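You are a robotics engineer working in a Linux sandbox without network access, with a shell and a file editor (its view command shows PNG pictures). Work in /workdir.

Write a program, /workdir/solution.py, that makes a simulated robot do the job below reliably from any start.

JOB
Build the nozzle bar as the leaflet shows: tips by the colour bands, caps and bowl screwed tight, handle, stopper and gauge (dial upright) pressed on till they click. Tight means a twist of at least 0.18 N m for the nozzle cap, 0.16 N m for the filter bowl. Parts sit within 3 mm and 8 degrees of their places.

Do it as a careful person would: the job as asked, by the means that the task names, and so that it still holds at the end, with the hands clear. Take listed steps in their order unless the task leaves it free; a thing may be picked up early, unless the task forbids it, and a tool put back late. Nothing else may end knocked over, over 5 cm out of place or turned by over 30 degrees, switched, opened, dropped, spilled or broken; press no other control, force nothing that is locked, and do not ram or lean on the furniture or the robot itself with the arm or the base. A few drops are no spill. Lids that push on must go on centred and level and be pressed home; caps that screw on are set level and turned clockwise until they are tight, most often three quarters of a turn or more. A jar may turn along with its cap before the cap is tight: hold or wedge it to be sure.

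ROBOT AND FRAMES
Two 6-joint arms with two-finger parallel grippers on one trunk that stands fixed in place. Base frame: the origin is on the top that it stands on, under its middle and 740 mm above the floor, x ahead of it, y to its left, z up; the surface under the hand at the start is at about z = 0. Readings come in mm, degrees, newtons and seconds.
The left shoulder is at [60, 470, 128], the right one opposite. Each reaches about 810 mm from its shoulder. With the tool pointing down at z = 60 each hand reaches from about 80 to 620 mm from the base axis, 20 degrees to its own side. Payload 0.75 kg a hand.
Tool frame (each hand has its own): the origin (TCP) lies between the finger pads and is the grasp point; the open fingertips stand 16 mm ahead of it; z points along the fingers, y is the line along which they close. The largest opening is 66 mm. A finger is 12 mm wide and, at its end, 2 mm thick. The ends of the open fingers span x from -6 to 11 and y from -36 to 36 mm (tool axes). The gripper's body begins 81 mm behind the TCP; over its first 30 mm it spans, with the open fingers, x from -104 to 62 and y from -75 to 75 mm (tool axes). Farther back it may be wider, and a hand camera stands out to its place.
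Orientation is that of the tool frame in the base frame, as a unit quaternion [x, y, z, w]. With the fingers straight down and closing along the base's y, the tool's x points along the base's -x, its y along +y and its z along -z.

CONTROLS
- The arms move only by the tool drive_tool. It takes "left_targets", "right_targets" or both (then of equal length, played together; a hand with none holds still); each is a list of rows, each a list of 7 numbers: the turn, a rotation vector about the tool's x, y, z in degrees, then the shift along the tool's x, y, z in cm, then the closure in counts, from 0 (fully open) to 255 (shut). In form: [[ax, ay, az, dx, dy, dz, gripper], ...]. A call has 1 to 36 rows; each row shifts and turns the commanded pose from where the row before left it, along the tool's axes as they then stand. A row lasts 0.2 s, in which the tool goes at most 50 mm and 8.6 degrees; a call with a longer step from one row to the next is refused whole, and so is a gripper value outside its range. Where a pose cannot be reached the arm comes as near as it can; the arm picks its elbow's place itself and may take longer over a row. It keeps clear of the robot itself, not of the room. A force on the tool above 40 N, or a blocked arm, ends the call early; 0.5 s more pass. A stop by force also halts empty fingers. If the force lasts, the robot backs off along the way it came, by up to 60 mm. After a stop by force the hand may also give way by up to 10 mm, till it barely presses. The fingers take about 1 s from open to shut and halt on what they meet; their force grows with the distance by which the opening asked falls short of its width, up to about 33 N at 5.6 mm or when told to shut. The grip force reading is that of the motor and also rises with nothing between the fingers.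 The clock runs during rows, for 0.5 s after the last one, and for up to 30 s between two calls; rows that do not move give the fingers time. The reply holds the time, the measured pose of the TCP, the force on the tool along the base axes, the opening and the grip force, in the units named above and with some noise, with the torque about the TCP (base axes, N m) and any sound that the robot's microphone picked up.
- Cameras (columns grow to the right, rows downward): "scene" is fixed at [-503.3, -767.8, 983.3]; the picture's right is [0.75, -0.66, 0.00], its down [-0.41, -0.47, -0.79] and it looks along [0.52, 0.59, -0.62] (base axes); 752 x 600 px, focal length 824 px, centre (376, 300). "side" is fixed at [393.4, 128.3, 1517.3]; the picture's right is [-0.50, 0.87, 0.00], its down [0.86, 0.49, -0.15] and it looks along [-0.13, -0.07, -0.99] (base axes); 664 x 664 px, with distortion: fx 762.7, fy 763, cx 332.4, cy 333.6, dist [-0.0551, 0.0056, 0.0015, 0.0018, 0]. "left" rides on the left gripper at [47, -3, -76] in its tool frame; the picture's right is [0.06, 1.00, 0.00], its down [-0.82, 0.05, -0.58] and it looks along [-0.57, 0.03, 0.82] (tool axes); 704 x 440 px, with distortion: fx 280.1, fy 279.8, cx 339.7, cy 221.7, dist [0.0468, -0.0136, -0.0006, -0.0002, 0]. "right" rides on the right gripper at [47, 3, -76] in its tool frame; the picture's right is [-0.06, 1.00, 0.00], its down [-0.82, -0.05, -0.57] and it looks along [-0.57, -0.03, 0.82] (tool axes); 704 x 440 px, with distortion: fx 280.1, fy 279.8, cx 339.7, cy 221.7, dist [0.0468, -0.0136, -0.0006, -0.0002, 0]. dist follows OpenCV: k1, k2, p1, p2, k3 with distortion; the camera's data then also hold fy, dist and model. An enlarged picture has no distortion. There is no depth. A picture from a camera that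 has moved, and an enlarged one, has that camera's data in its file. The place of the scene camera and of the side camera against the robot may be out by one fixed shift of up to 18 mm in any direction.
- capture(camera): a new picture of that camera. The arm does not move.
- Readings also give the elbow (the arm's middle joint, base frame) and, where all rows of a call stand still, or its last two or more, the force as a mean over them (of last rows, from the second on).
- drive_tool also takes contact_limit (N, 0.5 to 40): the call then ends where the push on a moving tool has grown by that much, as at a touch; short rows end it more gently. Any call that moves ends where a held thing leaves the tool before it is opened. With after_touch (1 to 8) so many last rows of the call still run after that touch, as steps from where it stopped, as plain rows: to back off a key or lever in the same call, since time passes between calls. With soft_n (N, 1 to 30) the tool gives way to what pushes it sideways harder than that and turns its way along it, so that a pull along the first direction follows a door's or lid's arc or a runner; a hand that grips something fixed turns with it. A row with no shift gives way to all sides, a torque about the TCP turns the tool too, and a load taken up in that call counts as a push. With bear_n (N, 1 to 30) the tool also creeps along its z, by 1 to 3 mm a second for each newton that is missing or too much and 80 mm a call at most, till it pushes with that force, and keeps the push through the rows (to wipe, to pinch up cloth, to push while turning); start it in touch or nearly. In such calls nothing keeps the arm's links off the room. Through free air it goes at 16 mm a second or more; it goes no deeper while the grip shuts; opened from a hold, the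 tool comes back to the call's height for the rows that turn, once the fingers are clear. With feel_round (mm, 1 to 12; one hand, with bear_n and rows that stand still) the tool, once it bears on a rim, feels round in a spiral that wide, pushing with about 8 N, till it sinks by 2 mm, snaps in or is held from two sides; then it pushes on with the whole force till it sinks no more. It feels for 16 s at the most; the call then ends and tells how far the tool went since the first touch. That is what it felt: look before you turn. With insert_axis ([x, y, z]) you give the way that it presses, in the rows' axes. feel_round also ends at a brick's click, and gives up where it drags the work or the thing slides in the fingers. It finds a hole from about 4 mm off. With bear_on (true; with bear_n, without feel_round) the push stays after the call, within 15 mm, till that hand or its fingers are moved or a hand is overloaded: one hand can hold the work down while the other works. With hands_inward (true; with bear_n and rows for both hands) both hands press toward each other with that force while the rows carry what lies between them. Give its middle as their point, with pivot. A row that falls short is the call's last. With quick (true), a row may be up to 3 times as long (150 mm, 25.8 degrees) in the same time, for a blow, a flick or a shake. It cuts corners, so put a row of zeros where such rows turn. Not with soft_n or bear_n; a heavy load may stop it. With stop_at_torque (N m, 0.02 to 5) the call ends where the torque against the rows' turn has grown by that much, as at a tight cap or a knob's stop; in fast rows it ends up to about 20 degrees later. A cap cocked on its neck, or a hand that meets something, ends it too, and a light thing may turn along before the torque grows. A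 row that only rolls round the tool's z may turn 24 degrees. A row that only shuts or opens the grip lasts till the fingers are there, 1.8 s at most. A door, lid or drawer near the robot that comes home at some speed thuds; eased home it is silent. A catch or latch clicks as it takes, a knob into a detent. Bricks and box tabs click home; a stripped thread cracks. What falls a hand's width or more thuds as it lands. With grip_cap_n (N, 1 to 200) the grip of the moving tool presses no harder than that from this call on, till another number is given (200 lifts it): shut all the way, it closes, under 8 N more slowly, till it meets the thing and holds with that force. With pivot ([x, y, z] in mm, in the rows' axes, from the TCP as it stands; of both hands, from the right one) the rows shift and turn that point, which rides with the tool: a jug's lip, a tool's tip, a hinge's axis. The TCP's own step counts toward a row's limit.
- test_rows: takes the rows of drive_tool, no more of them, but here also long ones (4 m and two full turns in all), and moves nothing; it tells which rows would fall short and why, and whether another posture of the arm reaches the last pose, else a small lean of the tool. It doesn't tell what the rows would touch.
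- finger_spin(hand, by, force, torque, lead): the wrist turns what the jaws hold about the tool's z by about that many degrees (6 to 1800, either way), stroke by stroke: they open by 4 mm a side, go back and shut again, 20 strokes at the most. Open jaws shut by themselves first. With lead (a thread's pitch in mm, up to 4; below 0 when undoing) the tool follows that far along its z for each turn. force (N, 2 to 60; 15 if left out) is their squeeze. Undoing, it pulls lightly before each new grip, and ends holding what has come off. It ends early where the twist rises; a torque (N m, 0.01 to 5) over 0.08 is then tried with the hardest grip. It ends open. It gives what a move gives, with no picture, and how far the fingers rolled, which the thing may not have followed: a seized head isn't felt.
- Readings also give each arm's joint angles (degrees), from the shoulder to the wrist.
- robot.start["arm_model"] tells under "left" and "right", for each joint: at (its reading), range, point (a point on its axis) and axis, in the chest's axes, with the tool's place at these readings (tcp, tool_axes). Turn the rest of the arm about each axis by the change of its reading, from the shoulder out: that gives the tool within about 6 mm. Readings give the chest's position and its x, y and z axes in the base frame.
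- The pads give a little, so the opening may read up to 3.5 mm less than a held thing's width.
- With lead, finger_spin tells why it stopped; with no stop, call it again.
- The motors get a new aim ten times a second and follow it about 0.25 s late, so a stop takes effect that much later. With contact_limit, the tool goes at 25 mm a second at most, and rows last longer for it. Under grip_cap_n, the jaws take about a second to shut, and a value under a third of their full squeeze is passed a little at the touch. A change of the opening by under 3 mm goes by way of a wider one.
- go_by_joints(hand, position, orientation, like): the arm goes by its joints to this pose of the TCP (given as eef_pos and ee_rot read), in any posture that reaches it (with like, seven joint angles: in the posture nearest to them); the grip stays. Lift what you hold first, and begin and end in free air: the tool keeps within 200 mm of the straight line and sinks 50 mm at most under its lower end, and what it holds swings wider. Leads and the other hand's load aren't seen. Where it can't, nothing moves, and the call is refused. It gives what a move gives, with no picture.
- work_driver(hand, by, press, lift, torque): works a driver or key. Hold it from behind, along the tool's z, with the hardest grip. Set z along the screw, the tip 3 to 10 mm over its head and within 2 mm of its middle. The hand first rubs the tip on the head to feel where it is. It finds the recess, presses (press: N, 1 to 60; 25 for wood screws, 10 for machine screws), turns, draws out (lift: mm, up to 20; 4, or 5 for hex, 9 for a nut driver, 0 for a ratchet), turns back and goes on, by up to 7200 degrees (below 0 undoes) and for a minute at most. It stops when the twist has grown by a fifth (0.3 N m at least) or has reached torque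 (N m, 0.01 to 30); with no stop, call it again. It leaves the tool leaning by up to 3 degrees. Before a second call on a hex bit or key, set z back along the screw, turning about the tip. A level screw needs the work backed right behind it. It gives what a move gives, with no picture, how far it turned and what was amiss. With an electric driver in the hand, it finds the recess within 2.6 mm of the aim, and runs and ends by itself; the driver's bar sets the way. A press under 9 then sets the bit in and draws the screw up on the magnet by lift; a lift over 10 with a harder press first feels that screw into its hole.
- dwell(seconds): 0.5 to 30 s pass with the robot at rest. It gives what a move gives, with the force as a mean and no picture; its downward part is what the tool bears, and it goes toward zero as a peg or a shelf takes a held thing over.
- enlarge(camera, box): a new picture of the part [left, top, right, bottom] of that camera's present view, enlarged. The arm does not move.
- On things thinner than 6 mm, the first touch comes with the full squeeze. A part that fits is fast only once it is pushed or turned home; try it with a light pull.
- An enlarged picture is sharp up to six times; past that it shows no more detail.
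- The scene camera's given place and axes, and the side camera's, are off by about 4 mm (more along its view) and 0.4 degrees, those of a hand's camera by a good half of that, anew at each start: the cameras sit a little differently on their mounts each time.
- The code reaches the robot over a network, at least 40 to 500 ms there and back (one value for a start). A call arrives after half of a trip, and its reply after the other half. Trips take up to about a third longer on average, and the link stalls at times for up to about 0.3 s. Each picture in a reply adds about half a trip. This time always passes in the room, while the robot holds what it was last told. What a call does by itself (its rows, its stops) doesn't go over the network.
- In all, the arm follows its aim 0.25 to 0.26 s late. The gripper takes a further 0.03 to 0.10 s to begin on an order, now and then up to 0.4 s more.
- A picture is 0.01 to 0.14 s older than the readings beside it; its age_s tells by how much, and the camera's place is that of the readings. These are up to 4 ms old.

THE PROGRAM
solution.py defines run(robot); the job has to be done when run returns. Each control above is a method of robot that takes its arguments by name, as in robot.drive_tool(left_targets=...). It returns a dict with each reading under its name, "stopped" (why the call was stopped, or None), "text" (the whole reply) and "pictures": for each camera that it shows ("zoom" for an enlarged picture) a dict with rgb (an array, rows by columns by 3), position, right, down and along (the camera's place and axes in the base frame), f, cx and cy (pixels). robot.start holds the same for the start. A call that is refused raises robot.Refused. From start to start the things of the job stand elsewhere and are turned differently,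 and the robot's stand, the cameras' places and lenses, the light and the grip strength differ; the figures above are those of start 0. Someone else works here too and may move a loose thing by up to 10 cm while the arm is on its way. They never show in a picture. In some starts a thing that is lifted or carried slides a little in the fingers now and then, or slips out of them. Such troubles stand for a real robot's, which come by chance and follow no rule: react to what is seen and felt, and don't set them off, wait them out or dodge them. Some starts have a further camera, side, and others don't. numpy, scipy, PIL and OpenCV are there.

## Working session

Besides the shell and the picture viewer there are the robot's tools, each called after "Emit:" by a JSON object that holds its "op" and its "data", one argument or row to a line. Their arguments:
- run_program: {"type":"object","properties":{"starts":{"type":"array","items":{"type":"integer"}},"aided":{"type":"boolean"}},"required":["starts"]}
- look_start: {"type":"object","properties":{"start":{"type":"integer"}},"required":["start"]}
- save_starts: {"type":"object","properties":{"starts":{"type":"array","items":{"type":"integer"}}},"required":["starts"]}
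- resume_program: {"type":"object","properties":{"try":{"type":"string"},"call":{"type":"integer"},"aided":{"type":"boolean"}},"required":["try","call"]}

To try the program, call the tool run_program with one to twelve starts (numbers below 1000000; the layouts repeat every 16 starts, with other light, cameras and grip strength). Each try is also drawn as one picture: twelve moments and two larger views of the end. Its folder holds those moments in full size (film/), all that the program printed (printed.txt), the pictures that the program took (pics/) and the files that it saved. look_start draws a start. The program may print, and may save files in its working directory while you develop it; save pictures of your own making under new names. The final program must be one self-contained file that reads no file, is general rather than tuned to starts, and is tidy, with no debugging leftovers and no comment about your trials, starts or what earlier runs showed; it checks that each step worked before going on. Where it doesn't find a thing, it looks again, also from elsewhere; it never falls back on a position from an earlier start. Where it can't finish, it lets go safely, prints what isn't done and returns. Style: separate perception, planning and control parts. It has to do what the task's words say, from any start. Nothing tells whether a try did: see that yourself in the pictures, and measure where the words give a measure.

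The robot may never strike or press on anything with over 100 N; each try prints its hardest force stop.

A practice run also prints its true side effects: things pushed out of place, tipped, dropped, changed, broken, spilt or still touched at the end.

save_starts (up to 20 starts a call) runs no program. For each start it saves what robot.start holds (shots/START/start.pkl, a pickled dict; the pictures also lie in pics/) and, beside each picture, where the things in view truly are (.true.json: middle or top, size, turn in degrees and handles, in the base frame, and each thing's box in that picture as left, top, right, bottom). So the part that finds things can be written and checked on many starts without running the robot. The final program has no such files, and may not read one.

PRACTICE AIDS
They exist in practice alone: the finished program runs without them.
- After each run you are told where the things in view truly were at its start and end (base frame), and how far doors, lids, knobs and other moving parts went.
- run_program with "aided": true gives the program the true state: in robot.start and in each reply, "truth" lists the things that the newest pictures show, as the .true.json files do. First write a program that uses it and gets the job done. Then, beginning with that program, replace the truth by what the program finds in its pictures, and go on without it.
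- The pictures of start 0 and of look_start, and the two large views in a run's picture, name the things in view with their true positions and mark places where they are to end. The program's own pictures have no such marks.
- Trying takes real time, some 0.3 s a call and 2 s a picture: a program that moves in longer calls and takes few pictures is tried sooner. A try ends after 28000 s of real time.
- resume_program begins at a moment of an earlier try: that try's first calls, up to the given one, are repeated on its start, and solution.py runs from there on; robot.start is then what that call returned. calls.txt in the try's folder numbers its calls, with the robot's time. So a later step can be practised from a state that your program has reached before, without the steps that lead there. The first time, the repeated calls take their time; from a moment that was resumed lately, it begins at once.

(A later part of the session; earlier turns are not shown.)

```bash
cd /workdir && wc -l src/* dev/*.py && cat src/00_head* src/10_geo* src/20_solids*
```

```text
    16 src/00_head.py
    99 src/10_geometry.py
   158 src/20_solids.py
   157 src/30_models.py
   241 src/40_fit.py
    78 src/50_survey.py
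   173 src/55_parts.py
    45 src/57_world.py
    51 src/60_linkage.py
   335 src/65_planner.py
   213 src/70_arm.py
   147 src/75_crew.py
   281 src/80_fitter.py
    95 src/90_job.py
     9 dev/armerr.py
    17 dev/build.py
  1066 dev/built.py
    40 dev/colstat.py
    82 dev/dims.py
    15 dev/fdims.py
    25 dev/fric.py
    46 dev/jdims.py
    45 dev/kin.py
    19 dev/lib.py
    12 dev/mont.py
    44 dev/pdims.py
     9 dev/plot.py
    20 dev/rough.py
    16 dev/spy.py
    24 dev/t_geo.py
    34 dev/t_plan.py
    24 dev/t_reach.py
     8 dev/t_shots.py
    10 dev/t_survey.py
    56 dev/x1.py
    22 dev/x_common.py
   101 dev/x_manip.py
  3833 total
"""Builds the nozzle bar with two arms, guided by fixed cameras and hand cameras.

Parts of this file: geometry, models of the things, perception, planning, control, the job.
Lengths are in mm, angles in radians unless a name says otherwise; poses are 4 x 4 matrices.
"""
import functools
import itertools
from dataclasses import dataclass

import cv2
import numpy as np
from scipy.optimize import linear_sum_assignment
from scipy.spatial import ConvexHull
from scipy.spatial.distance import cdist
from scipy.spatial.transform import Rotation


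# ======================================================================================
# Geometry
# ======================================================================================

DEG = np.pi / 180
EX, EY, EZ = np.eye(3)


def unit(v):
    return v / np.maximum(np.linalg.norm(v, axis=-1, keepdims=True), 1e-12)


def wrap(angle, period=2 * np.pi):
    return (angle + period / 2) % period - period / 2


def angle_between(a, b):
    return np.arctan2(np.linalg.norm(np.cross(a, b)), a @ b)


def heading(v):
    return np.arctan2(v[1], v[0])


def rot(vector):
    return cv2.Rodrigues(np.asarray(vector, float))[0]


def rotvec(R):
    return Rotation.from_matrix(R).as_rotvec()


def swing(a, b):
    """The least rotation that takes direction a to direction b."""
    return rot(unit(np.cross(a, b)) * angle_between(a, b))


def frame(t=(0, 0, 0), R=None):
    T = np.eye(4)
    T[:3, 3] = t
    if R is not None:
        T[:3, :3] = R
    return T


def inverse(T):
    return frame(-T[:3, :3].T @ T[:3, 3], T[:3, :3].T)


def carry(T, points):
    return np.asarray(points, float) @ T[:3, :3].T + T[:3, 3]


def nudge(d):
    """The pose of a small change: a shift, then a rotation vector."""
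    return frame(d[:3], rot(d[3:]))


def change(A, B):
    """The small change, in A's axes, that takes pose A to pose B."""
    D = inverse(A) @ B
    return np.r_[D[:3, 3], rotvec(D[:3, :3])]


def blend(A, B, share):
    return A @ nudge(change(A, B) * share)


def lifted(T, height):
    return frame((0, 0, height)) @ T


def backed(T, distance):
    return T @ frame((0, 0, -distance))


def tilt(T):
    return angle_between(T[:3, 2], EZ)


def adjoint(T):
    """Takes a small change in a child's axes to its parent's; T is the child's pose."""
    R, (x, y, z) = T[:3, :3], T[:3, 3]
    lever = np.array([[0, -z, y], [z, 0, -x], [-y, x, 0]])
    return np.block([[R, lever @ R], [np.zeros((3, 3)), R]])


def spread(shift, turn_deg):
    """A covariance of small changes, from standard deviations."""
    return np.diag(np.r_[np.broadcast_to(shift, 3), np.broadcast_to(turn_deg, 3) * DEG] ** 2)


def spread_at(T, axes, shift, turn_deg):
    """The covariance of changes to pose T, from standard deviations in other axes."""
    lever = adjoint(inverse(T) @ axes)
    return lever @ spread(shift, turn_deg) @ lever.T


# ======================================================================================
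# Solids and their paints
# ======================================================================================

# The colours of a face that looks up and of an upright one, in a picture balanced on the table.
PAINTS = {
    "table": ((135, 180, 140), (135, 180, 140)), "grey": ((154, 162, 161), (112, 124, 115)),
    "steel": ((185, 195, 188), (110, 120, 108)), "hole": ((50, 50, 54), (30, 32, 33)),
    "blue": ((48, 100, 180), (12, 72, 138)), "yellow": ((230, 192, 55), (190, 152, 6)),
    "red": ((228, 58, 45), (140, 35, 15)), "green": ((50, 168, 75), (5, 92, 28)),
    "black": ((48, 49, 48), (16, 26, 18)), "dark": ((8, 16, 9), (3, 9, 4)),
    "white": ((250, 252, 242), (185, 195, 175)), "orange": ((250, 130, 45), (190, 100, 15)),
    "brass": ((160, 125, 10), (110, 95, 6)), "mesh": ((110, 130, 112), (68, 95, 70)),
    "glass": ((132, 162, 178), (105, 138, 138)), "finger": ((36, 42, 32), (26, 32, 22)),
    "pocket": ((160, 155, 140), (125, 120, 105)),
}
PAINT = {name: number for number, name in enumerate(PAINTS)}
PALETTE = np.array(list(PAINTS.values()), float)
TABLE_COLOUR = PALETTE[PAINT["table"], 0]


class Lathe:
    """A solid of revolution. Its profile runs from the foot's middle, round the outside, to the
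    top's middle, as (radius, height, paint of the face that ends there)."""

    def __init__(self, *profile, at=None):
        self.at = np.eye(4) if at is None else at
        self.r, self.z = np.array([corner[:2] for corner in profile], float).T
        self.paint = np.array([PAINT[corner[2]] for corner in profile[1:]])
        self.slant = unit(np.c_[np.diff(self.z), -np.diff(self.r)])
        self.middle = np.array([0, 0, (self.z.min() + self.z.max()) / 2])
        self.reach = np.hypot(self.r, self.z - self.middle[2]).max()
        self.sides = ConvexHull(np.c_[np.r_[self.r, -self.r], np.r_[self.z, self.z]]).equations
        self.corners = np.array([(r * np.cos(a), r * np.sin(a), z) for r, z in zip(self.r, self.z) if r > 0
                                 for a in np.arange(8) * np.pi / 4])

    def distance(self, points):
        """How far points lie outside the solid's hull."""
        flat = np.c_[np.hypot(points[:, 0], points[:, 1]), points[:, 2]]
        return (flat @ self.sides[:, :2].T + self.sides[:, 2]).max(1)

    def hit(self, eye, rays):
        """Where rays from the eye first meet the solid: distance, normal and paint."""
        r0, z0, dr, dz = self.r[:-1], self.z[:-1], np.diff(self.r), np.diff(self.z)
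        flat = np.abs(dz) < 1e-6
        slope = dr / np.where(flat, 1, dz)
        dx, dy, up = rays[:, :1], rays[:, 1:2], rays[:, 2:]
        at_eye = r0 + slope * (eye[2] - z0)
        a = dx * dx + dy * dy - (slope * up) ** 2
        b = eye[0] * dx + eye[1] * dy - at_eye * slope * up
        with np.errstate(invalid="ignore", divide="ignore"):
            root = np.sqrt(b * b - a * (eye[0] ** 2 + eye[1] ** 2 - at_eye ** 2))
            t = np.where(flat, (z0 - eye[2]) / up, (-b - np.sign(dz) * root) / a)
            radius = np.hypot(eye[0] + t * dx, eye[1] + t * dy)
            share = np.where(flat, (radius - r0) / dr, (eye[2] + t * up - z0) / dz)
            t = np.where((share >= 0) & (share <= 1) & (t > 0), t, np.inf)
        face = t.argmin(1)
        t = t[np.arange(len(t)), face]
        outward = unit(eye[:2] + np.minimum(t, 1e6)[:, None] * rays[:, :2])
        return t, np.c_[outward * self.slant[face, :1], self.slant[face, 1]], self.paint[face]

    def edges(self, eye, spacing):
        """Points and directions along its rims and along its outline as seen from the eye."""
        points, directions = [], []
        for r, z in zip(self.r, self.z):
            if r > 0:
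                angle = np.linspace(0, 2 * np.pi, int(2 * np.pi * r / spacing) + 8, endpoint=False)
                ring = np.c_[np.cos(angle), np.sin(angle), 0 * angle]
                points.append(ring * r + z * EZ)
                directions.append(np.cross(EZ, ring))
        for k, (outward, upward) in enumerate(self.slant):
            if outward > 0.3:
                lean = self.r[k] - upward / outward * (eye[2] - self.z[k])
                half = np.arccos(np.clip(lean / (np.hypot(*eye[:2]) + 1e-9), -1, 1))
                for angle in (heading(eye) - half, heading(eye) + half):
                    side = np.array([np.cos(angle), np.sin(angle), 0])
                    ends = np.outer(self.r[k:k + 2], side) + np.outer(self.z[k:k + 2], EZ)
                    points.append(points_along(*ends, spacing))
                    directions.append(np.tile(unit(ends[1] - ends[0]), (len(points[-1]), 1)))
        return np.vstack(points), np.vstack(directions)


class Block:
    """The convex solid spanned by some corners."""

    def __init__(self, corners, paint):
        self.at = np.eye(4)
        self.corners = np.array(corners, float)
        self.paint = PAINT[paint]
        hull = ConvexHull(self.corners)
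        self.planes = hull.equations[np.unique(hull.equations.round(4), axis=0, return_index=True)[1]]
        self.ridges = [
            (self.corners[np.delete(hull.simplices[a], k)], hull.equations[[a, b]])
            for a, neighbours in enumerate(hull.neighbors) for k, b in enumerate(neighbours)
            if a < b and hull.equations[a, :3] @ hull.equations[b, :3] < 0.9999]
        self.middle = self.corners.mean(0)
        self.reach = np.linalg.norm(self.corners - self.middle, axis=1).max()

    def distance(self, points):
        return (points @ self.planes[:, :3].T + self.planes[:, 3]).max(1)

    def hit(self, eye, rays):
        speed = rays @ self.planes[:, :3].T
        speed[speed == 0] = 1e-12
        t = -(self.planes[:, :3] @ eye + self.planes[:, 3]) / speed
        entry = np.where(speed < 0, t, -np.inf)
        first, last = entry.max(1), np.where(speed > 0, t, np.inf).min(1)
        return (np.where((first <= last) & (first > 0), first, np.inf),
                self.planes[entry.argmax(1), :3], np.full(len(rays), self.paint))

    def edges(self, eye, spacing):
        points, directions = [np.zeros((0, 3))], [np.zeros((0, 3))]
        for ends, planes in self.ridges:
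            facing = (planes[:, :3] @ eye + planes[:, 3] > 0).sum()
            if facing == 1 or facing == 2 and planes[0, :3] @ planes[1, :3] < 0.5:
                points.append(points_along(*ends, spacing))
                directions.append(np.tile(unit(ends[1] - ends[0]), (len(points[-1]), 1)))
        return np.vstack(points), np.vstack(directions)


def points_along(a, b, spacing):
    count = int(np.linalg.norm(b - a) / spacing + 0.5001)
    return a + np.outer((np.arange(count) + 0.5) / max(count, 1), b - a)


def box(xs, ys, zs, paint):
    return Block(list(itertools.product(xs, ys, zs)), paint)


def rounded_beam(half_width, ys, zs, radius, paint):
    """A beam along y whose long edges are rounded."""
    arc = [(np.cos(a), np.sin(a)) for a in np.linspace(0, np.pi / 2, 4)]
    return Block([(side * (half_width - radius + radius * c), y, z + way * radius * (s - 1))
                  for side in (-1, 1) for y in ys for way, z in zip((-1, 1), zs) for c, s in arc], paint)


def placed(solids, T):
    """Solids with their poses, when their model stands at T."""
    return [(solid, T @ solid.at) for solid in solids]


def cast(scene, eye, rays):
    """What unit rays from the eye first meet among placed solids: distance, normal, paint and
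    the solid's number."""
    distance, normal = np.full(len(rays), 1e6), np.tile(EZ, (len(rays), 1))
    paint, which = np.full(len(rays), PAINT["table"]), np.full(len(rays), -1)
    for number, (solid, T) in enumerate(scene):
        R = T[:3, :3]
        to_middle = R @ solid.middle + T[:3, 3] - eye
        near = np.flatnonzero(to_middle @ to_middle - (rays @ to_middle) ** 2 < solid.reach ** 2)
        if len(near):
            t, n, p = solid.hit((eye - T[:3, 3]) @ R, rays[near] @ R)
            nearer = t < distance[near]
            at = near[nearer]
            distance[at], normal[at], paint[at], which[at] = t[nearer], n[nearer] @ R.T, p[nearer], number
    return distance, normal, paint, which
```

```bash
cd /workdir && cat src/30_models* src/40_fit*
```

```text
# ======================================================================================
# Models of the things
# ======================================================================================

# The bar's axes: origin on the table under its middle, y along it to the filter, z up.
BAR_TOP = 50.0
NECK_YS, NECK_TOP = (105.0, 35.0, -35.0, -105.0), 78.0
FILTER_Y, FILTER_TOP = 245.0, 70.0
STEM_Y, STEM_FOOT, STEM_TOP = 170.0, 64.0, 78.5
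GAUGE_Y, STOPPER_Y, PORT_TOP = -175.0, -240.0, 66.7
BRACKETS = [box((-41, 41), (y - 13, y + 13), (0, 8), "steel") for y in (-207, 205)]


def bar_solids(bands):
    """The bare bar with these colours of the bands."""
    def post(y, *profile):
        return Lathe(*profile, at=frame((0, y, 0)))

    top = BAR_TOP
    solids = [
        rounded_beam(16.1, (-263.4, 277.5), (top - 30.5, top), 4, "grey"),
        post(FILTER_Y, (0, 30), (26, 30, "grey"), (26, 56, "grey"), (19.9, 56, "grey"),
             (19.9, FILTER_TOP - 1.2, "grey"), (19, FILTER_TOP - 0.2, "grey"), (13, FILTER_TOP - 0.2, "grey"),
             (13, 56, "hole"), (0, 56, "hole")),
        post(STEM_Y, (0, top), (13, top, "grey"), (13, STEM_FOOT, "grey"), (4, STEM_FOOT, "grey"),
             (4, STEM_TOP - 1, "steel"), (3, STEM_TOP, "steel"), (0, STEM_TOP, "steel")),
        Lathe((0, 277.5), (7.8, 277.5, "brass"), (7.8, 309, "brass"), (0, 309, "brass"),
              at=frame((0, 0, 35), rot(-EX * np.pi / 2)))]
    for y, colour in zip(NECK_YS, bands):
        solids.append(rounded_beam(16.15, (y - 14.6, y + 14.6), (top - 30.55, top + 0.05), 4, colour))
        solids.append(post(y, (0, top), (10.8, top, "grey"), (10.8, NECK_TOP - 1, "grey"),
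                           (10.1, NECK_TOP - 0.3, "grey"), (7.5, NECK_TOP - 0.3, "grey"),
                           (7.5, top + 1, "hole"), (0, top + 1, "hole")))
    for y, radius, bore, colour in ((GAUGE_Y, 9, 4.3, "blue"), (STOPPER_Y, 11, 6.3, "red")):
        solids.append(post(y, (0, top), (radius, top, "grey"), (radius, PORT_TOP - 2.8, "grey"),
                           (radius, PORT_TOP, colour), (bore, PORT_TOP, colour), (bore, top + 1, "hole"),
                           (0, top + 1, "hole")))
    return solids


# The rack's axes: origin on the table under its middle, y along it as on the bar.
RACK_HALF, RACK_TOP, STOPPER_POCKET_Y = (21.0, 246.0), 18.0, -57.0
RACK = [box((-RACK_HALF[0], RACK_HALF[0]), (-RACK_HALF[1], RACK_HALF[1]), (0, RACK_TOP), "white")]

# The leaflet's axes: origin at the middle of its lower edge, y along that, leaning toward x.
LEAFLET_HALF, LEAFLET_LENGTH = 210.0, 305.0
LEAFLET_UP = np.array([np.sin(30 * DEG), 0, np.cos(30 * DEG)])
LEAFLET = [Block([corner + y * EY for corner in (0 * EX, LEAFLET_UP * LEAFLET_LENGTH, 200 * EX)
                  for y in (-LEAFLET_HALF, LEAFLET_HALF)], "white")]


def pillar(radius, height, at):
    return Lathe((0, 0), (radius, 0, "finger"), (radius, height, "finger"), (0, height, "finger"), at=at)


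# The robot's trunk and the pedestals of its arms, in its base frame.
ROBOT = [pillar(48, 30, frame()), pillar(38, 105, frame()),
         pillar(26, 700, frame((0, 0, 90), rot(-EY * 19 * DEG))),
         *[pillar(radius, height, frame((60, y, 0))) for y in (-470, 470) for radius, height in ((104, 22), (62, 165))]]


def finger_solids(opening, *sections):
    """Both fingers in the tool's axes; a section is (z, least and most x, least and most y)."""
    return [Block([(x, side * (opening / 2 + y), z) for z, xs, ys in pair for x in xs for y in ys], "finger")
            for side in (-1, 1) for pair in zip(sections, sections[1:])]


FULL_OPENING = 66.0
FINGER_TIP = (16, (-1.45, 8.5), (-0.4, 1.3))
FINGER_OUTLINE = (FINGER_TIP, (-25, (-16.7, 10.8), (3.8, 35.6)))
FINGER_BULK = (FINGER_TIP, (-25, (-17, 17), (3.5, 20)), (-62, (-35, 33), (5, 27)))


@dataclass(eq=False)
class Kind:
    """A kind of part. Its axes: origin at the middle of its foot, z up when it is in place."""
    name: str
    paint: str  # by which it is spotted
    solids: list
    tilts: tuple  # at which it can rest on the table, in degrees about its y
    width: float  # between the fingers
    pinch: float  # the height on its axis at which it is gripped
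    pad: tuple  # where that point lies in the tool's axes
    turns: int = 0  # how many ways round are right for it; 0 for any
    pocket: float = 6.0  # the height of its foot when it stands in the rack
    slack: float = 0.25  # how far its true outline may be from the model's

    def __post_init__(self):
        self.corners = np.vstack([solid.corners for solid in self.solids])
        self.height = self.corners[:, 2].max()
        self.middle = self.height / 2 * EZ
        self.reach = np.linalg.norm(self.corners - self.middle, axis=1).max()

    def resting(self, tilt_deg, turn):
        """A pose in which it rests on the table with its middle over the origin."""
        R = rot(EZ * turn) @ rot(EY * tilt_deg * DEG)
        return frame((*-(R @ self.middle)[:2], -(self.corners @ R[2]).min()), R)


def nozzle_tip(paint):
    return Kind(f"{paint} tip", paint, [Lathe(
        (0, 0), (5, 0, paint), (5, 6, paint), (9.9, 6, paint), (9.9, 8.8, paint), (6.7, 8.8, paint),
        (6.6, 19.5, paint), (4.15, 25, paint), (1.1, 25, paint), (0, 25, "hole"))],
        tilts=(0, 106), width=13.3, pinch=17, pad=(2.5, 0, 12.5), pocket=12)


TIPS = {paint: nozzle_tip(paint) for paint in ("blue", "yellow", "red")}
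STRAINER = Kind("strainer", "green", [Lathe(
    (0, 0), (6.2, 0, "mesh"), (6.9, 0.7, "mesh"), (6.9, 24, "mesh"), (9.8, 24, "green"), (9.8, 32, "green"),
    (5.4, 32, "green"), (5.4, 24, "green"), (0, 24, "grey"))],
    tilts=(0, 84, 180), width=19.6, pinch=29, pad=(2.5, 0, 12))
CAP = Kind("nozzle cap", "black", [Lathe(
    (0, 20), (11.3, 20, "dark"), (11.3, 0, "dark"), (15.6, 0, "black"), (15.6, 22.6, "black"),
    (14.2, 24, "black"), (7, 24, "black"), (7, 20, "dark"), (0, 20, "dark"))],
    tilts=(0, 90, 180), width=32, pinch=14, pad=(0.5, 0, 10), slack=0.5)
SCREEN = Kind("filter screen", "orange", [Lathe(
    (0, 0), (10.5, 0, "orange"), (12, 1.5, "orange"), (12, 5, "orange"), (12, 53, "mesh"),
    (12, 56.5, "orange"), (10.5, 58, "orange"), (0, 58, "orange"))],
    tilts=(0, 90), width=24, pinch=47, pad=(1.5, 0, 9))
BOWL = Kind("filter bowl", "glass", [Lathe((0, 0), (24.6, 0, "glass"), (24.6, 60, "glass"), (0, 60, "glass"))],
            tilts=(0, 90), width=49.3, pinch=45, pad=(0.5, 0, 7), slack=0.5)
HANDLE = Kind("valve handle", "red", [
    Lathe((0, 0), (11, 0, "red"), (11, 16, "red"), (0, 16, "red")),
    rounded_beam(5.55, (-27.5, 27.5), (0, 15.9), 2, "red")],
    tilts=(0, 90, 180), width=22, pinch=9, pad=(2, 0, 11.5), turns=2)
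GAUGE = Kind("pressure gauge", "black", [Lathe(
    (0, 0), (3.3, 0, "brass"), (4, 0.7, "brass"), (4, 12, "brass"), (7, 12, "brass"), (7, 22, "brass"),
    (22, 22, "black"), (22, 40, "black"), (19.6, 40, "black"), (0, 40, "white"))],
    tilts=(0, 50, 90, 180), width=44, pinch=31, pad=(1.5, 0, 9), turns=1)
STOPPER = Kind("stopper", "white", [Lathe(
    (0, 0), (5, 0, "white"), (6, 1, "white"), (6, 12, "white"), (9.5, 12, "white"), (9.5, 26, "white"),
    (7.5, 28, "white"), (0, 28, "white"))],
    tilts=(0, 80, 180), width=19, pinch=22, pad=(2, 0, 11))
KINDS = [STRAINER, *TIPS.values(), CAP, SCREEN, BOWL, HANDLE, GAUGE, STOPPER]
HANDLE_SPAN = 55.0


@dataclass(eq=False)
class Part:
    kind: Kind
    pose: np.ndarray
    seen_from: float = np.inf  # the distance of the nearest camera that has seen it there
    dial_read: bool = False

    @property
    def turn_known(self):
        return self.kind is not GAUGE or self.dial_read

    @property
    def middle(self):
        return carry(self.pose, self.kind.middle)

    @property
    def solids(self):
        return placed(self.kind.solids, self.pose)


# ======================================================================================
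# Perception: pictures, and fitting a model's edges to them
# ======================================================================================

def tone(rgb):
    """Logarithmic lightness and two colour shares; shade changes mainly the first."""
    red, green, blue = rgb[..., 0], rgb[..., 1], rgb[..., 2]
    top = np.maximum(np.maximum(red, green), np.maximum(blue, 0))
    light = np.log(0.5 * top + np.maximum(red + green + blue, 0) / 6 + 15)
    return np.stack([light, (red - green) / (top + 35), (blue - green) / (top + 35)], -1)


def likeness(seen, expected, light=0.45):
    """From 0 to 1: how well seen tones agree with expected ones."""
    off = seen - expected
    width = 0.07 + 0.13 * np.hypot(expected[..., 1], expected[..., 2]) + 0.08 * (expected[..., 0] < 4.3)
    miss = (off[..., 0] / light) ** 2 + (off[..., 1] ** 2 + off[..., 2] ** 2) / width ** 2
    return 1 / (1 + (miss / 4) ** 2)


def paint_map(tones, *paints):
    """How much each pixel looks like one of these paints, lit from above or from the side."""
    return np.max([likeness(tones, tone(colour).astype(np.float32))
                   for paint in paints for colour in PALETTE[PAINT[paint]]], axis=0)


def table_colour(rgb, guess=None):
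    """The table's colour in a picture: the commonest one that is near the guess."""
    pixels = cv2.resize(rgb, None, fx=0.2, fy=0.2, interpolation=cv2.INTER_AREA).reshape(-1, 3)
    tones = tone(pixels.astype(float))
    colour = TABLE_COLOUR if guess is None else guess
    for width in (0.15, 0.08, 0.05) if guess is None else (0.05,):
        alike = (np.linalg.norm(tones[:, 1:] - tone(colour)[1:], axis=1) < width) & (tones[:, 0] > 4.4)
        if alike.mean() > 0.03:
            lit = tones[:, 0] >= np.quantile(tones[alike, 0], 0.3)
            colour = np.median(pixels[alike & lit], axis=0)
    return colour


class View:
    """A picture without distortion, balanced on the table's colour, with the camera's pose in the
    world and the solids that ride in front of its lens."""

    def __init__(self, picture, table=None):
        rgb = picture["rgb"]
        self.size = np.array(rgb.shape[1::-1])
        self.focal = np.array([picture["f"], picture.get("fy", picture["f"])], float)
        self.centre = np.array([picture["cx"], picture["cy"]], float) - 0.5
        self.table = table_colour(rgb, table)
        if np.any(picture.get("dist", 0)):
            K = np.diag([*self.focal, 1.0])
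            K[:2, 2] = self.centre
            maps = cv2.initUndistortRectifyMap(K, np.array(picture["dist"], float), None, K,
                                               rgb.shape[1::-1], cv2.CV_32FC1)
            rgb = cv2.remap(rgb, *maps, cv2.INTER_CUBIC, borderMode=cv2.BORDER_REPLICATE)
        gain = (TABLE_COLOUR / self.table).astype(np.float32)
        self.rgb = cv2.GaussianBlur(rgb * gain, (0, 0), 0.6)
        axes = np.array([picture["right"], picture["down"], picture["along"]], float).T
        self.camera = frame(picture["position"], Rotation.from_matrix(axes).as_matrix())
        self.riders = []

    @property
    def eye(self):
        return self.camera[:3, 3]

    def local(self, points):
        return (np.asarray(points, float) - self.eye) @ self.camera[:3, :3]

    def pixels(self, points):
        """Where points of the world appear."""
        local = self.local(points)
        return local[..., :2] / np.maximum(local[..., 2:], 1) * self.focal + self.centre

    def scale(self, points):
        """Pixels for a millimetre at these points."""
        return self.focal[0] / np.maximum(self.local(points)[..., 2], 20)

    def rays(self, pixels):
        flat = (np.asarray(pixels, float) - self.centre) / self.focal
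        return unit(np.concatenate([flat, np.ones_like(flat[..., :1])], -1)) @ self.camera[:3, :3].T

    def ground(self, pixel, height):
        """The point at this height that appears at the pixel."""
        ray = self.rays(pixel)
        return self.eye + ray * (height - self.eye[2]) / min(ray[2], -0.05)

    def cast(self, scene, rays):
        return cast(scene + [(solid, self.camera @ T) for solid, T in self.riders], self.eye, rays)

    def holds(self, pixels, margin=3):
        return ((pixels >= margin) & (pixels <= self.size - 1 - margin)).all(-1)

    def colours(self, pixels):
        """The colours at a grid of pixels."""
        return cv2.remap(self.rgb, pixels.astype(np.float32), None, cv2.INTER_LINEAR,
                         borderMode=cv2.BORDER_REPLICATE)


def expected_tone(paint, normal):
    lit = np.clip(normal[:, 2:], -0.3, 1)
    return tone(PALETTE[paint, 0] * lit + PALETTE[paint, 1] * (1 - lit))


class Outline:
    """The edges of a model that other solids don't hide in a view: points in the model's axes,
    directions across the edges in the picture, and for both sides the tone expected and whether
    it is the model's own. Distances across the edges count in grains: so many pixels as the model
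    may be out by."""

    def __init__(self, view, solids, pose, others, density, slack):
        self.view = view
        own = placed(solids, pose)
        scene = own + others
        points, directions = [], []
        for solid, T in own:
            spacing = max(density / view.scale(carry(T, solid.middle)), 0.7)
            p, d = solid.edges(carry(inverse(T), view.eye), spacing)
            points.append(carry(T, p))
            directions.append(d @ T[:3, :3].T)
        points, directions = np.vstack(points), np.vstack(directions)
        pixels = view.pixels(points)
        across = unit(view.pixels(points + 0.01 * directions) - pixels)[:, ::-1] * (1, -1)
        keep = view.holds(pixels) & (view.local(points)[:, 2] > 20)
        sight = points[keep] - view.eye
        keep[keep] = view.cast(scene, unit(sight))[0] > np.linalg.norm(sight, axis=1) - 1.0
        points, pixels, across = points[keep], pixels[keep], across[keep]

        def beside(offset):
            _, normal, paint, which = view.cast(scene, view.rays(pixels + offset * across))
            return expected_tone(paint, normal), (which >= 0) & (which < len(own))

        tones, is_own = (np.stack(pair, 1) for pair in zip(beside(-1.3), beside(1.3)))
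        hair = 0.1 * view.scale(points)[:, None]
        keep = np.linalg.norm(beside(-hair)[0] - beside(hair)[0], axis=1) > 0.1
        keep &= (np.linalg.norm(tones[:, 0] - tones[:, 1], axis=1) > 0.12) & is_own.any(1)
        self.points, self.across = carry(inverse(pose), points[keep]), across[keep]
        self.tones, self.own = tones[keep], is_own[keep]
        self.grain = max(1.0, slack * np.median(view.scale(points))) if len(points) else 1.0
        self.spots = self.weights = None

    def places(self, pose):
        return (self.view.pixels(carry(pose, self.points)) * self.across).sum(1) / self.grain

    def slopes(self, pose):
        """How each point moves across its edge with a small change of the pose."""
        p = self.view.local(carry(pose, self.points))
        pull = self.across * self.view.focal / p[:, 2:] / self.grain
        force = np.c_[pull, -(pull * p[:, :2]).sum(1) / p[:, 2]] @ self.view.camera[:3, :3].T @ pose[:3, :3]
        return np.c_[force, np.cross(self.points, force)]

    def find_edges(self, pose, reach, choices=5):
        """Notes, for each point, the likeliest edges in the picture within reach."""
        steps = int(reach * self.grain) + 4
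        offsets = np.arange(-steps, steps + 1)
        grid = self.view.pixels(carry(pose, self.points))[:, None] + offsets[:, None] * self.across[:, None]
        along = self.across[:, None, ::-1] * (1, -1)
        strip = sum(self.view.colours(grid + way * along) for way in (-1, 0, 1)) / 3
        slope = np.linalg.norm(strip[:, 4:-2] - strip[:, 2:-4], axis=2)
        before, at, after = slope[:, :-2], slope[:, 1:-1], slope[:, 2:]
        tones = tone(strip)
        inner, outer = tones[:, 2:-6], tones[:, 6:-2]
        weight = ((at > before) & (at >= after)) * at ** 2 / (at ** 2 + 8 ** 2) * self.view.holds(grid[:, 4:-4])
        for side, seen in enumerate((inner, outer)):
            floor = np.where(self.own[:, side], 0.03, 0.3)[:, None]
            weight = weight * (floor + (1 - floor) * likeness(seen, self.tones[:, side, None]))
        scale = (0.6, 1, 1)
        step, due = (inner - outer) * scale, (self.tones[:, 0] - self.tones[:, 1]) * scale
        agreement = np.clip((unit(step) * unit(due)[:, None]).sum(2), 0, 1)
        size = np.linalg.norm(step, axis=2) / np.linalg.norm(due, axis=1)[:, None]
        weight = weight * (0.1 + 0.9 * agreement ** 2) * np.minimum(size / 0.4, 1) ** 2
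        best = np.argsort(-weight, axis=1)[:, :choices]
        fine = np.clip((after - before) / (2 * np.maximum(2 * at - before - after, 1e-6)), -0.5, 0.5)
        self.spots = np.take_along_axis(offsets[4:-4] + fine, best, 1) / self.grain + self.places(pose)[:, None]
        self.weights = np.take_along_axis(weight, best, 1)

    def gaps(self, pose):
        return self.spots - self.places(pose)[:, None]

    def support(self, gaps, width):
        """How well edges in the picture back each point; gaps lead from points to edges."""
        return (self.weights * np.exp(-0.5 * (gaps / width) ** 2)).max(-1)

    def likeliest_change(self, pose, covariance, tries=600):
        """Of many changes drawn from the covariance, the one that the edges back best, and how coarse it is."""
        slopes = self.slopes(pose)
        values, vectors = np.linalg.eigh(covariance)
        root = vectors * np.sqrt(np.maximum(values, 0))
        motion = slopes @ root
        strengths, modes = np.linalg.eigh(motion.T @ motion / len(motion))
        strengths = np.sqrt(np.maximum(strengths, 0))
        width = max(1.5, 0.2 * strengths[-1], 0.5 * strengths[-4])
        draws = np.random.default_rng(0).normal(size=(tries, 6)) * (strengths > 0.7 * width) * 1.2
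        draws[0] = 0
        changes = draws @ (root @ modes).T
        gaps = self.gaps(pose).astype(np.float32) - (changes @ slopes.T).astype(np.float32)[..., None]
        total = self.support(gaps, width).mean(1) - 0.004 * (draws ** 2).sum(1)
        return changes[total.argmax()], width


@dataclass
class Fit:
    """A model's pose in the world, what the picture alone tells about small changes of it, and
    the share of its outline that the picture backs."""
    pose: np.ndarray
    information: np.ndarray
    score: float = 0.0
    outline: Outline = None

    @property
    def count(self):
        return len(self.outline.points) if self.outline else 0


def fit(view, solids, guess, covariance, others=(), passes=3, density=5, slack=0.2):
    """Fits a model's edges to a view; the covariance is that of changes to the guessed pose."""
    prior = np.linalg.inv(covariance)
    pose, width, result = guess, 2.0, Fit(guess, np.zeros((6, 6)))
    for number in range(passes):
        line = Outline(view, solids, pose, list(others), density * (1.6 if number == 0 else 1), slack)
        if len(line.points) < 6:
            break
        if number == 0:
            slopes = line.slopes(pose)
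            sway = np.sqrt(np.quantile(((slopes @ covariance) * slopes).sum(1), 0.8))
            line.find_edges(pose, np.clip(2.5 * sway, 4, 70))
            jump, width = line.likeliest_change(pose, covariance)
            pose = pose @ nudge(jump)
        else:
            line.find_edges(pose, 2.5 * width + 2)
        for sigma in np.geomspace(width, max(0.3 * width, 0.9), 6):
            gaps, slopes = line.gaps(pose), line.slopes(pose) / sigma
            belief = line.weights * np.exp(-0.5 * (gaps / sigma) ** 2)
            belief /= belief.sum(1, keepdims=True) + 0.2
            information = slopes.T @ (slopes * belief.sum(1)[:, None]) / 4
            pull = slopes.T @ (belief * gaps).sum(1) / sigma / 4 - prior @ change(guess, pose)
            pose = pose @ nudge(np.linalg.solve(information + prior, pull))
        width = max(0.5 * width, 1.5)
        result = Fit(pose, information, float(line.support(line.gaps(pose), 1.3).mean()), line)
    return result
```

```bash
cd /workdir && cat src/50_survey* src/55_parts* src/57_world*
```

```text
# ======================================================================================
# Perception: finding the fixed things
# ======================================================================================

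TABLE_XS, TABLE_YS = (-60, 860), (-760, 760)
BAND_COLOURS = tuple(TIPS)


def best_placement(views, probes, headings, step):
    """The level pose at which a model's probes best match the views; a probe is (points, paints, weight)."""
    margin = 400
    xs, ys = (np.arange(low - margin, high + margin, step) for low, high in (TABLE_XS, TABLE_YS))
    ground = np.stack([*np.meshgrid(xs, ys, indexing="ij"), np.zeros((len(xs), len(ys)))], -1)
    inner, layers = margin // step, []
    for points, paints, weight in probes:
        for height in np.unique(points[:, 2]):
            layer = 0
            for view in views:
                pixels = view.pixels(ground + height * EZ)
                layer = layer + paint_map(tone(view.colours(pixels)), *paints) * view.holds(pixels)
            layers.append((cv2.blur(layer, (2, 2)) * weight / len(points), points[points[:, 2] == height]))
    best = (-np.inf, None)
    for turn in headings:
        total = 0
        for layer, points in layers:
            for dx, dy in np.rint((points @ rot(EZ * turn).T)[:, :2] / step).astype(int) + inner:
                total = total + layer[dx:dx + len(xs) - 2 * inner, dy:dy + len(ys) - 2 * inner]
        i, j = np.unravel_index(total.argmax(), total.shape)
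        if total[i, j] > best[0]:
            best = (total[i, j], frame((xs[i + inner], ys[j + inner], 0), rot(EZ * turn)))
    return best[1]


def grid(xs, ys, zs):
    return np.array(list(itertools.product(xs, ys, zs)), float)


def spot_bar(views):
    between = (-210, -140, -70, 0, 70, 140, 205)
    probes = [(grid((-13, 13), NECK_YS, [BAR_TOP]), BAND_COLOURS, 1.0),
              (grid([0], between, [BAR_TOP]), ["grey"], 1.0),
              (grid([0], between, [BAR_TOP]), BAND_COLOURS, -1.0),
              (grid((-8, 8), [STOPPER_Y], [PORT_TOP]), ["red"], 0.3),
              (grid([0], (285, 298), [40]), ["brass"], 0.3)]
    return best_placement(views, probes, np.arange(-180, 180, 1.5) * DEG, 5)


def spot_rack(views):
    along = np.linspace(-1, 1, 12) * (RACK_HALF[1] - 8)
    probes = [(grid((-13, 13), along, [RACK_TOP]), ["white"], 1.0),
              (grid((-45, 45), along, [RACK_TOP]), ["white"], -1.0),
              (grid([0], np.array([-1, 1]) * (RACK_HALF[1] + 18), [RACK_TOP]), ["white"], -0.2)]
    return best_placement(views, probes, np.arange(-90, 90, 1.5) * DEG, 5)


def spot_leaflet(views):
    def on_sheet(ys, ups):
        return np.round([up * LEAFLET_UP + y * EY for y in ys for up in ups], 1)

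    half, length = LEAFLET_HALF, LEAFLET_LENGTH
    across, upward = np.linspace(15 - half, half - 15, 5), np.linspace(15, length - 15, 4)
    probes = [(on_sheet(across, upward), ["white"], 2.0),
              (on_sheet((-half - 15, half + 15), upward), ["white"], -0.5),
              (on_sheet(across, (-15, length + 15)), ["white"], -0.5)]
    return best_placement(views, probes, np.arange(-60, 61, 3) * DEG, 8)


def band_colours(views, bar):
    """The colour of the band at each neck."""
    colours = []
    for y in NECK_YS:
        points = carry(bar, grid((-15, -12, 12, 15), (y - 10, y, y + 10), [BAR_TOP]))
        seen = [(view, view.pixels(points)) for view in views]
        tones = np.vstack([tone(view.colours(pixels[None])[0])[view.holds(pixels)] for view, pixels in seen])
        colours.append(max(BAND_COLOURS, key=lambda colour: paint_map(tones, colour).sum()))
    return colours


# ======================================================================================
# Perception: the loose parts
# ======================================================================================

SPOTTED_PAINTS = sorted({kind.paint for kind in KINDS})


def blobs(view, known):
    """Patches of a part's paint and size that the known solids don't explain: kinds and pixel."""
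    stride = 2 if view.size[0] > 500 else 1
    tones = tone(view.rgb[::stride, ::stride])
    maps = np.array([paint_map(tones, paint) for paint in (*SPOTTED_PAINTS, "table", "grey")])
    labels = np.where(maps.max(0) > 0.4, maps.argmax(0), -1)
    pixels = np.stack(np.meshgrid(*(np.arange(0, size, 2 * stride) for size in view.size)), -1)
    _, _, behind, which = (a.reshape(*pixels.shape[:2], -1)[..., 0]
                           for a in view.cast(known, view.rays(pixels).reshape(-1, 3)))
    on_rack = np.isin(which, [number for number, (solid, _) in enumerate(known) if solid in RACK])
    for number, paint in enumerate(SPOTTED_PAINTS):
        hidden = (which >= 0) & ~(on_rack & (behind != PAINT[paint]))
        hidden = cv2.resize(cv2.dilate(np.uint8(hidden), np.ones((3, 3))), labels.shape[::-1],
                            interpolation=cv2.INTER_NEAREST)
        mask = cv2.morphologyEx(np.uint8((labels == number) & (hidden == 0)), cv2.MORPH_CLOSE, np.ones((3, 3)))
        _, _, stats, middles = cv2.connectedComponentsWithStats(mask)
        kinds = [kind for kind in KINDS if kind.paint == paint]
        for count, pixel in zip(stats[1:, cv2.CC_STAT_AREA], middles[1:] * stride):
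            point = view.ground(pixel, 15)
            area = count * (stride / view.scale(point)) ** 2
            on_table = TABLE_XS[0] - 100 < point[0] < TABLE_XS[1] and TABLE_YS[0] < point[1] < TABLE_YS[1]
            if on_table and count > 5 and 0.1 * kinds[0].width ** 2 < area < 7 * max(k.reach for k in kinds) ** 2:
                yield kinds, pixel


class Patch:
    """A square of a view about a point: for each paint, how much better than the known solids it
    explains each cell."""
    CELLS = 24

    def __init__(self, view, point, half, known):
        self.view, self.step = view, half / self.CELLS * view.scale(point)
        offsets = np.arange(-self.CELLS, self.CELLS + 1) * self.step
        pixels = view.pixels(point) + np.stack(np.meshgrid(offsets, offsets), -1)
        self.rays, self.shape = view.rays(pixels).reshape(-1, 3), pixels.shape[:2]
        depth, _, behind, _ = view.cast(known, self.rays)
        tones = tone(view.colours(pixels))
        like = np.array([paint_map(tones, paint) for paint in PAINTS], np.float32)
        self.clear = view.holds(pixels) & (depth.reshape(self.shape) > np.linalg.norm(point - view.eye) - 8)
        self.gains = (like - np.take_along_axis(like, behind.reshape(1, *self.shape), 0)) * self.clear
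        self.bare = like[PAINT["table"]]

    def paints(self, part):
        _, _, paint, which = cast(part.solids, self.view.eye, self.rays)
        return np.where(which >= 0, paint, -1).reshape(self.shape)

    def gain(self, part):
        """By how many cells a part explains the patch better, and that as a share of its own cells."""
        paints = self.paints(part)
        cells = paints >= 0
        gain = np.take_along_axis(self.gains, paints[None], 0)[0][cells].sum()
        return gain, gain / max((cells & self.clear).sum(), 0.6 * cells.sum(), 1)

    def slide(self, part, reach):
        """Slides a part along the table to where it explains the patch best; tells its gain there."""
        paints = self.paints(part)
        total = sum(cv2.filter2D(self.gains[paint], -1, np.float32(paints == paint), borderType=cv2.BORDER_CONSTANT)
                    for paint in np.unique(paints[paints >= 0])) + np.zeros(self.shape)
        offsets = np.stack(np.meshgrid(*[np.arange(-self.CELLS, self.CELLS + 1)] * 2), -1) * self.step
        total[np.linalg.norm(offsets, axis=2) > reach * self.view.scale(part.middle)] = -np.inf
        best = np.unravel_index(total.argmax(), self.shape)
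        middle = self.view.ground(self.view.pixels(part.middle) + offsets[best], part.middle[2])
        part.pose = frame(middle - part.middle) @ part.pose
        return total[best]


def resting_poses(kind):
    for tilt_deg in kind.tilts:
        count = 1 if tilt_deg % 180 == 0 else 16
        turns = np.arange(12) * np.pi / 12 if kind is HANDLE and count == 1 else np.arange(count) * 2 * np.pi / count
        yield from (kind.resting(tilt_deg, turn) for turn in turns)


def stands(part):
    return tilt(part.pose) < 12 * DEG


def refit(view, part, others, shift=2.5):
    """Fits a resting part's edges; one that doesn't stand may lean on something."""
    level = abs(part.pose[2, 2]) > np.cos(12 * DEG)
    covariance = (spread_at(part.pose, frame(part.middle), (shift, shift, 2), (0.8, 0.8, 3 * shift)) if level
                  else spread_at(part.pose, frame(part.middle), (shift, shift, 2.5), (5, 5, 3 * shift)))
    return fit(view, part.kind.solids, part.pose, covariance, others, slack=part.kind.slack)


def recognise(view, pixel, kinds, known, rack, choices):
    """The part, of one of these kinds and resting in any way, that a view shows near a pixel."""
    reach = max(kind.reach for kind in kinds)
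    patch = Patch(view, view.ground(pixel, 15), 2 * reach + 8, known)

    def beside_rack(point):
        return RACK[0].distance(carry(inverse(rack), [(*point[:2], 5)]))[0]

    guesses = []
    for kind in kinds:
        for pose in resting_poses(kind):
            for floor in (0, kind.pocket if pose[2, 2] > 0.9 else RACK_TOP):
                height = carry(pose, kind.middle)[2] + floor
                point = view.ground(pixel, height)
                if floor == 0 or beside_rack(point) < reach:
                    part = Part(kind, frame((*point[:2], floor)) @ pose, np.linalg.norm(point - view.eye))
                    gain = patch.slide(part, reach + 6)
                    if (beside_rack(part.middle) < -2) == (floor > 0):
                        guesses.append((gain * (1.1 if stands(part) else 1), part))
    guesses.sort(key=lambda guess: -guess[0])
    tried, best = [], (0, None)
    for gain, part in guesses:
        alike = any(other.kind is part.kind and angle_between(other.pose[:3, 2], part.pose[:3, 2]) < 40 * DEG
                    for other in tried)
        if alike or len(tried) == choices or gain <= max(0.6 * guesses[0][0], 0):
            continue
        tried.append(part)
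        found = refit(view, part, known)
        part.pose = found.pose
        gain, share = patch.gain(part)
        merit = gain / guesses[0][0] + found.score + 0.1 * stands(part)
        if share > 0.3 and found.score > 0.12 and merit > best[0]:
            best = (merit, part)
    return best[1]


def is_gone(view, part, known):
    """Whether a view shows bare table where a part should be."""
    if not view.holds(view.pixels(part.middle), 20) or view.scale(part.middle) < 0.6:
        return False
    patch = Patch(view, part.middle, part.kind.reach + 4, known)
    cells = patch.paints(part) >= 0
    return bool((patch.clear & cells).sum() > 0.8 * cells.sum() and np.quantile(patch.bare[cells], 0.1) > 0.6)


def dial_turn(view, pose):
    """How far about the gauge's axis the top of the dial's print lies from the pose's x, if it is legible."""
    angles = np.arange(360) * DEG
    if angle_between(pose[:3, 2], view.eye - carry(pose, GAUGE.height * EZ)) > 70 * DEG:
        return None

    def ring(radii):
        points = np.stack([np.outer(radii, np.cos(angles)), np.outer(radii, np.sin(angles)),
                           np.full((len(radii), 360), GAUGE.height)], -1)
        return tone(view.colours(view.pixels(carry(pose, points)))).mean(0)

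    def smooth(values, width):
        return cv2.GaussianBlur(np.tile(values, 3)[None], (0, 0), width)[0, 360:720]

    redness = smooth(ring(np.linspace(4, 8.5, 8))[:, 1], 4)
    if redness.max() - np.median(redness) < 0.08:
        return None
    turn = angles[redness.argmax()] - 135 * DEG
    light = ring(np.linspace(16.3, 18.2, 4))[:, 0]
    ticks = ((smooth(light, 6) - light) * np.exp(16j * angles)).sum()
    return turn + np.clip(wrap(np.angle(ticks) / 16 - turn, 22.5 * DEG), -6 * DEG, 6 * DEG)


def read_dial(view, part):
    """Turns a gauge's pose about its axis so that its x points to the top of the dial's print."""
    turn = dial_turn(view, part.pose) if part.kind is GAUGE else None
    if turn is not None:
        part.pose, part.dial_read = part.pose @ frame(R=rot(EZ * turn)), True


def is_turned_right(part, bar):
    """Whether a gauge's print is upright from the bar's front, or a handle's wings lie along the bar."""
    turns = part.kind.turns
    return not turns or abs(wrap(heading((inverse(bar) @ part.pose)[:3, 0]), 2 * np.pi / turns)) < 4 * DEG


class World:
    """What is known of the table: the fixed things, the parts in the bar and the loose parts."""

    def __init__(self, bar, bands):
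        self.bar, self.bands, self.bar_model = bar, bands, bar_solids(bands)
        self.rack = self.leaflet = None
        self.fitted, self.loose = [], []

    @property
    def furniture(self):
        scene = placed(ROBOT, np.eye(4)) + placed(BRACKETS, self.bar)
        return scene + [entry for solids, pose in ((RACK, self.rack), (LEAFLET, self.leaflet)) if pose is not None
                        for entry in placed(solids, pose)]

    def solids(self, without=None, loose=True):
        parts = self.fitted + (self.loose if loose else [])
        return (self.furniture + placed(self.bar_model, self.bar)
                + [entry for part in parts if part is not without for entry in part.solids])

    def fit_bar(self, view, covariance, others=()):
        parts = [entry for part in self.fitted + self.loose for entry in part.solids]
        return fit(view, self.bar_model, self.bar, covariance, self.furniture + parts + list(others))

    def forget(self, part):
        self.loose = [other for other in self.loose if other is not part]
        self.fitted = [other for other in self.fitted if other is not part]

    def note(self, part):
        """Adds a loose part, unless a nearer camera has seen one in that place."""
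        rivals = [other for other in self.loose
                  if np.linalg.norm(other.middle - part.middle) < 0.5 * (other.kind.width + part.kind.width)]
        if all(other.seen_from > part.seen_from for other in rivals):
            self.loose = [other for other in self.loose if other not in rivals] + [part]

    def take_stock(self, view):
        """Brings the list of loose parts up to date with a view."""
        known = self.solids(loose=False)
        self.loose = [part for part in self.loose if not is_gone(view, part, known)]
        for kinds, pixel in blobs(view, known):
            if not any(part.kind in kinds and part.seen_from < np.linalg.norm(part.middle - view.eye) + 20
                       and np.linalg.norm(view.ground(pixel, part.middle[2]) - part.middle) < part.kind.reach
                       for part in self.loose):
                part = recognise(view, pixel, kinds, known, self.rack, choices=2)
                if part:
                    self.note(part)
```

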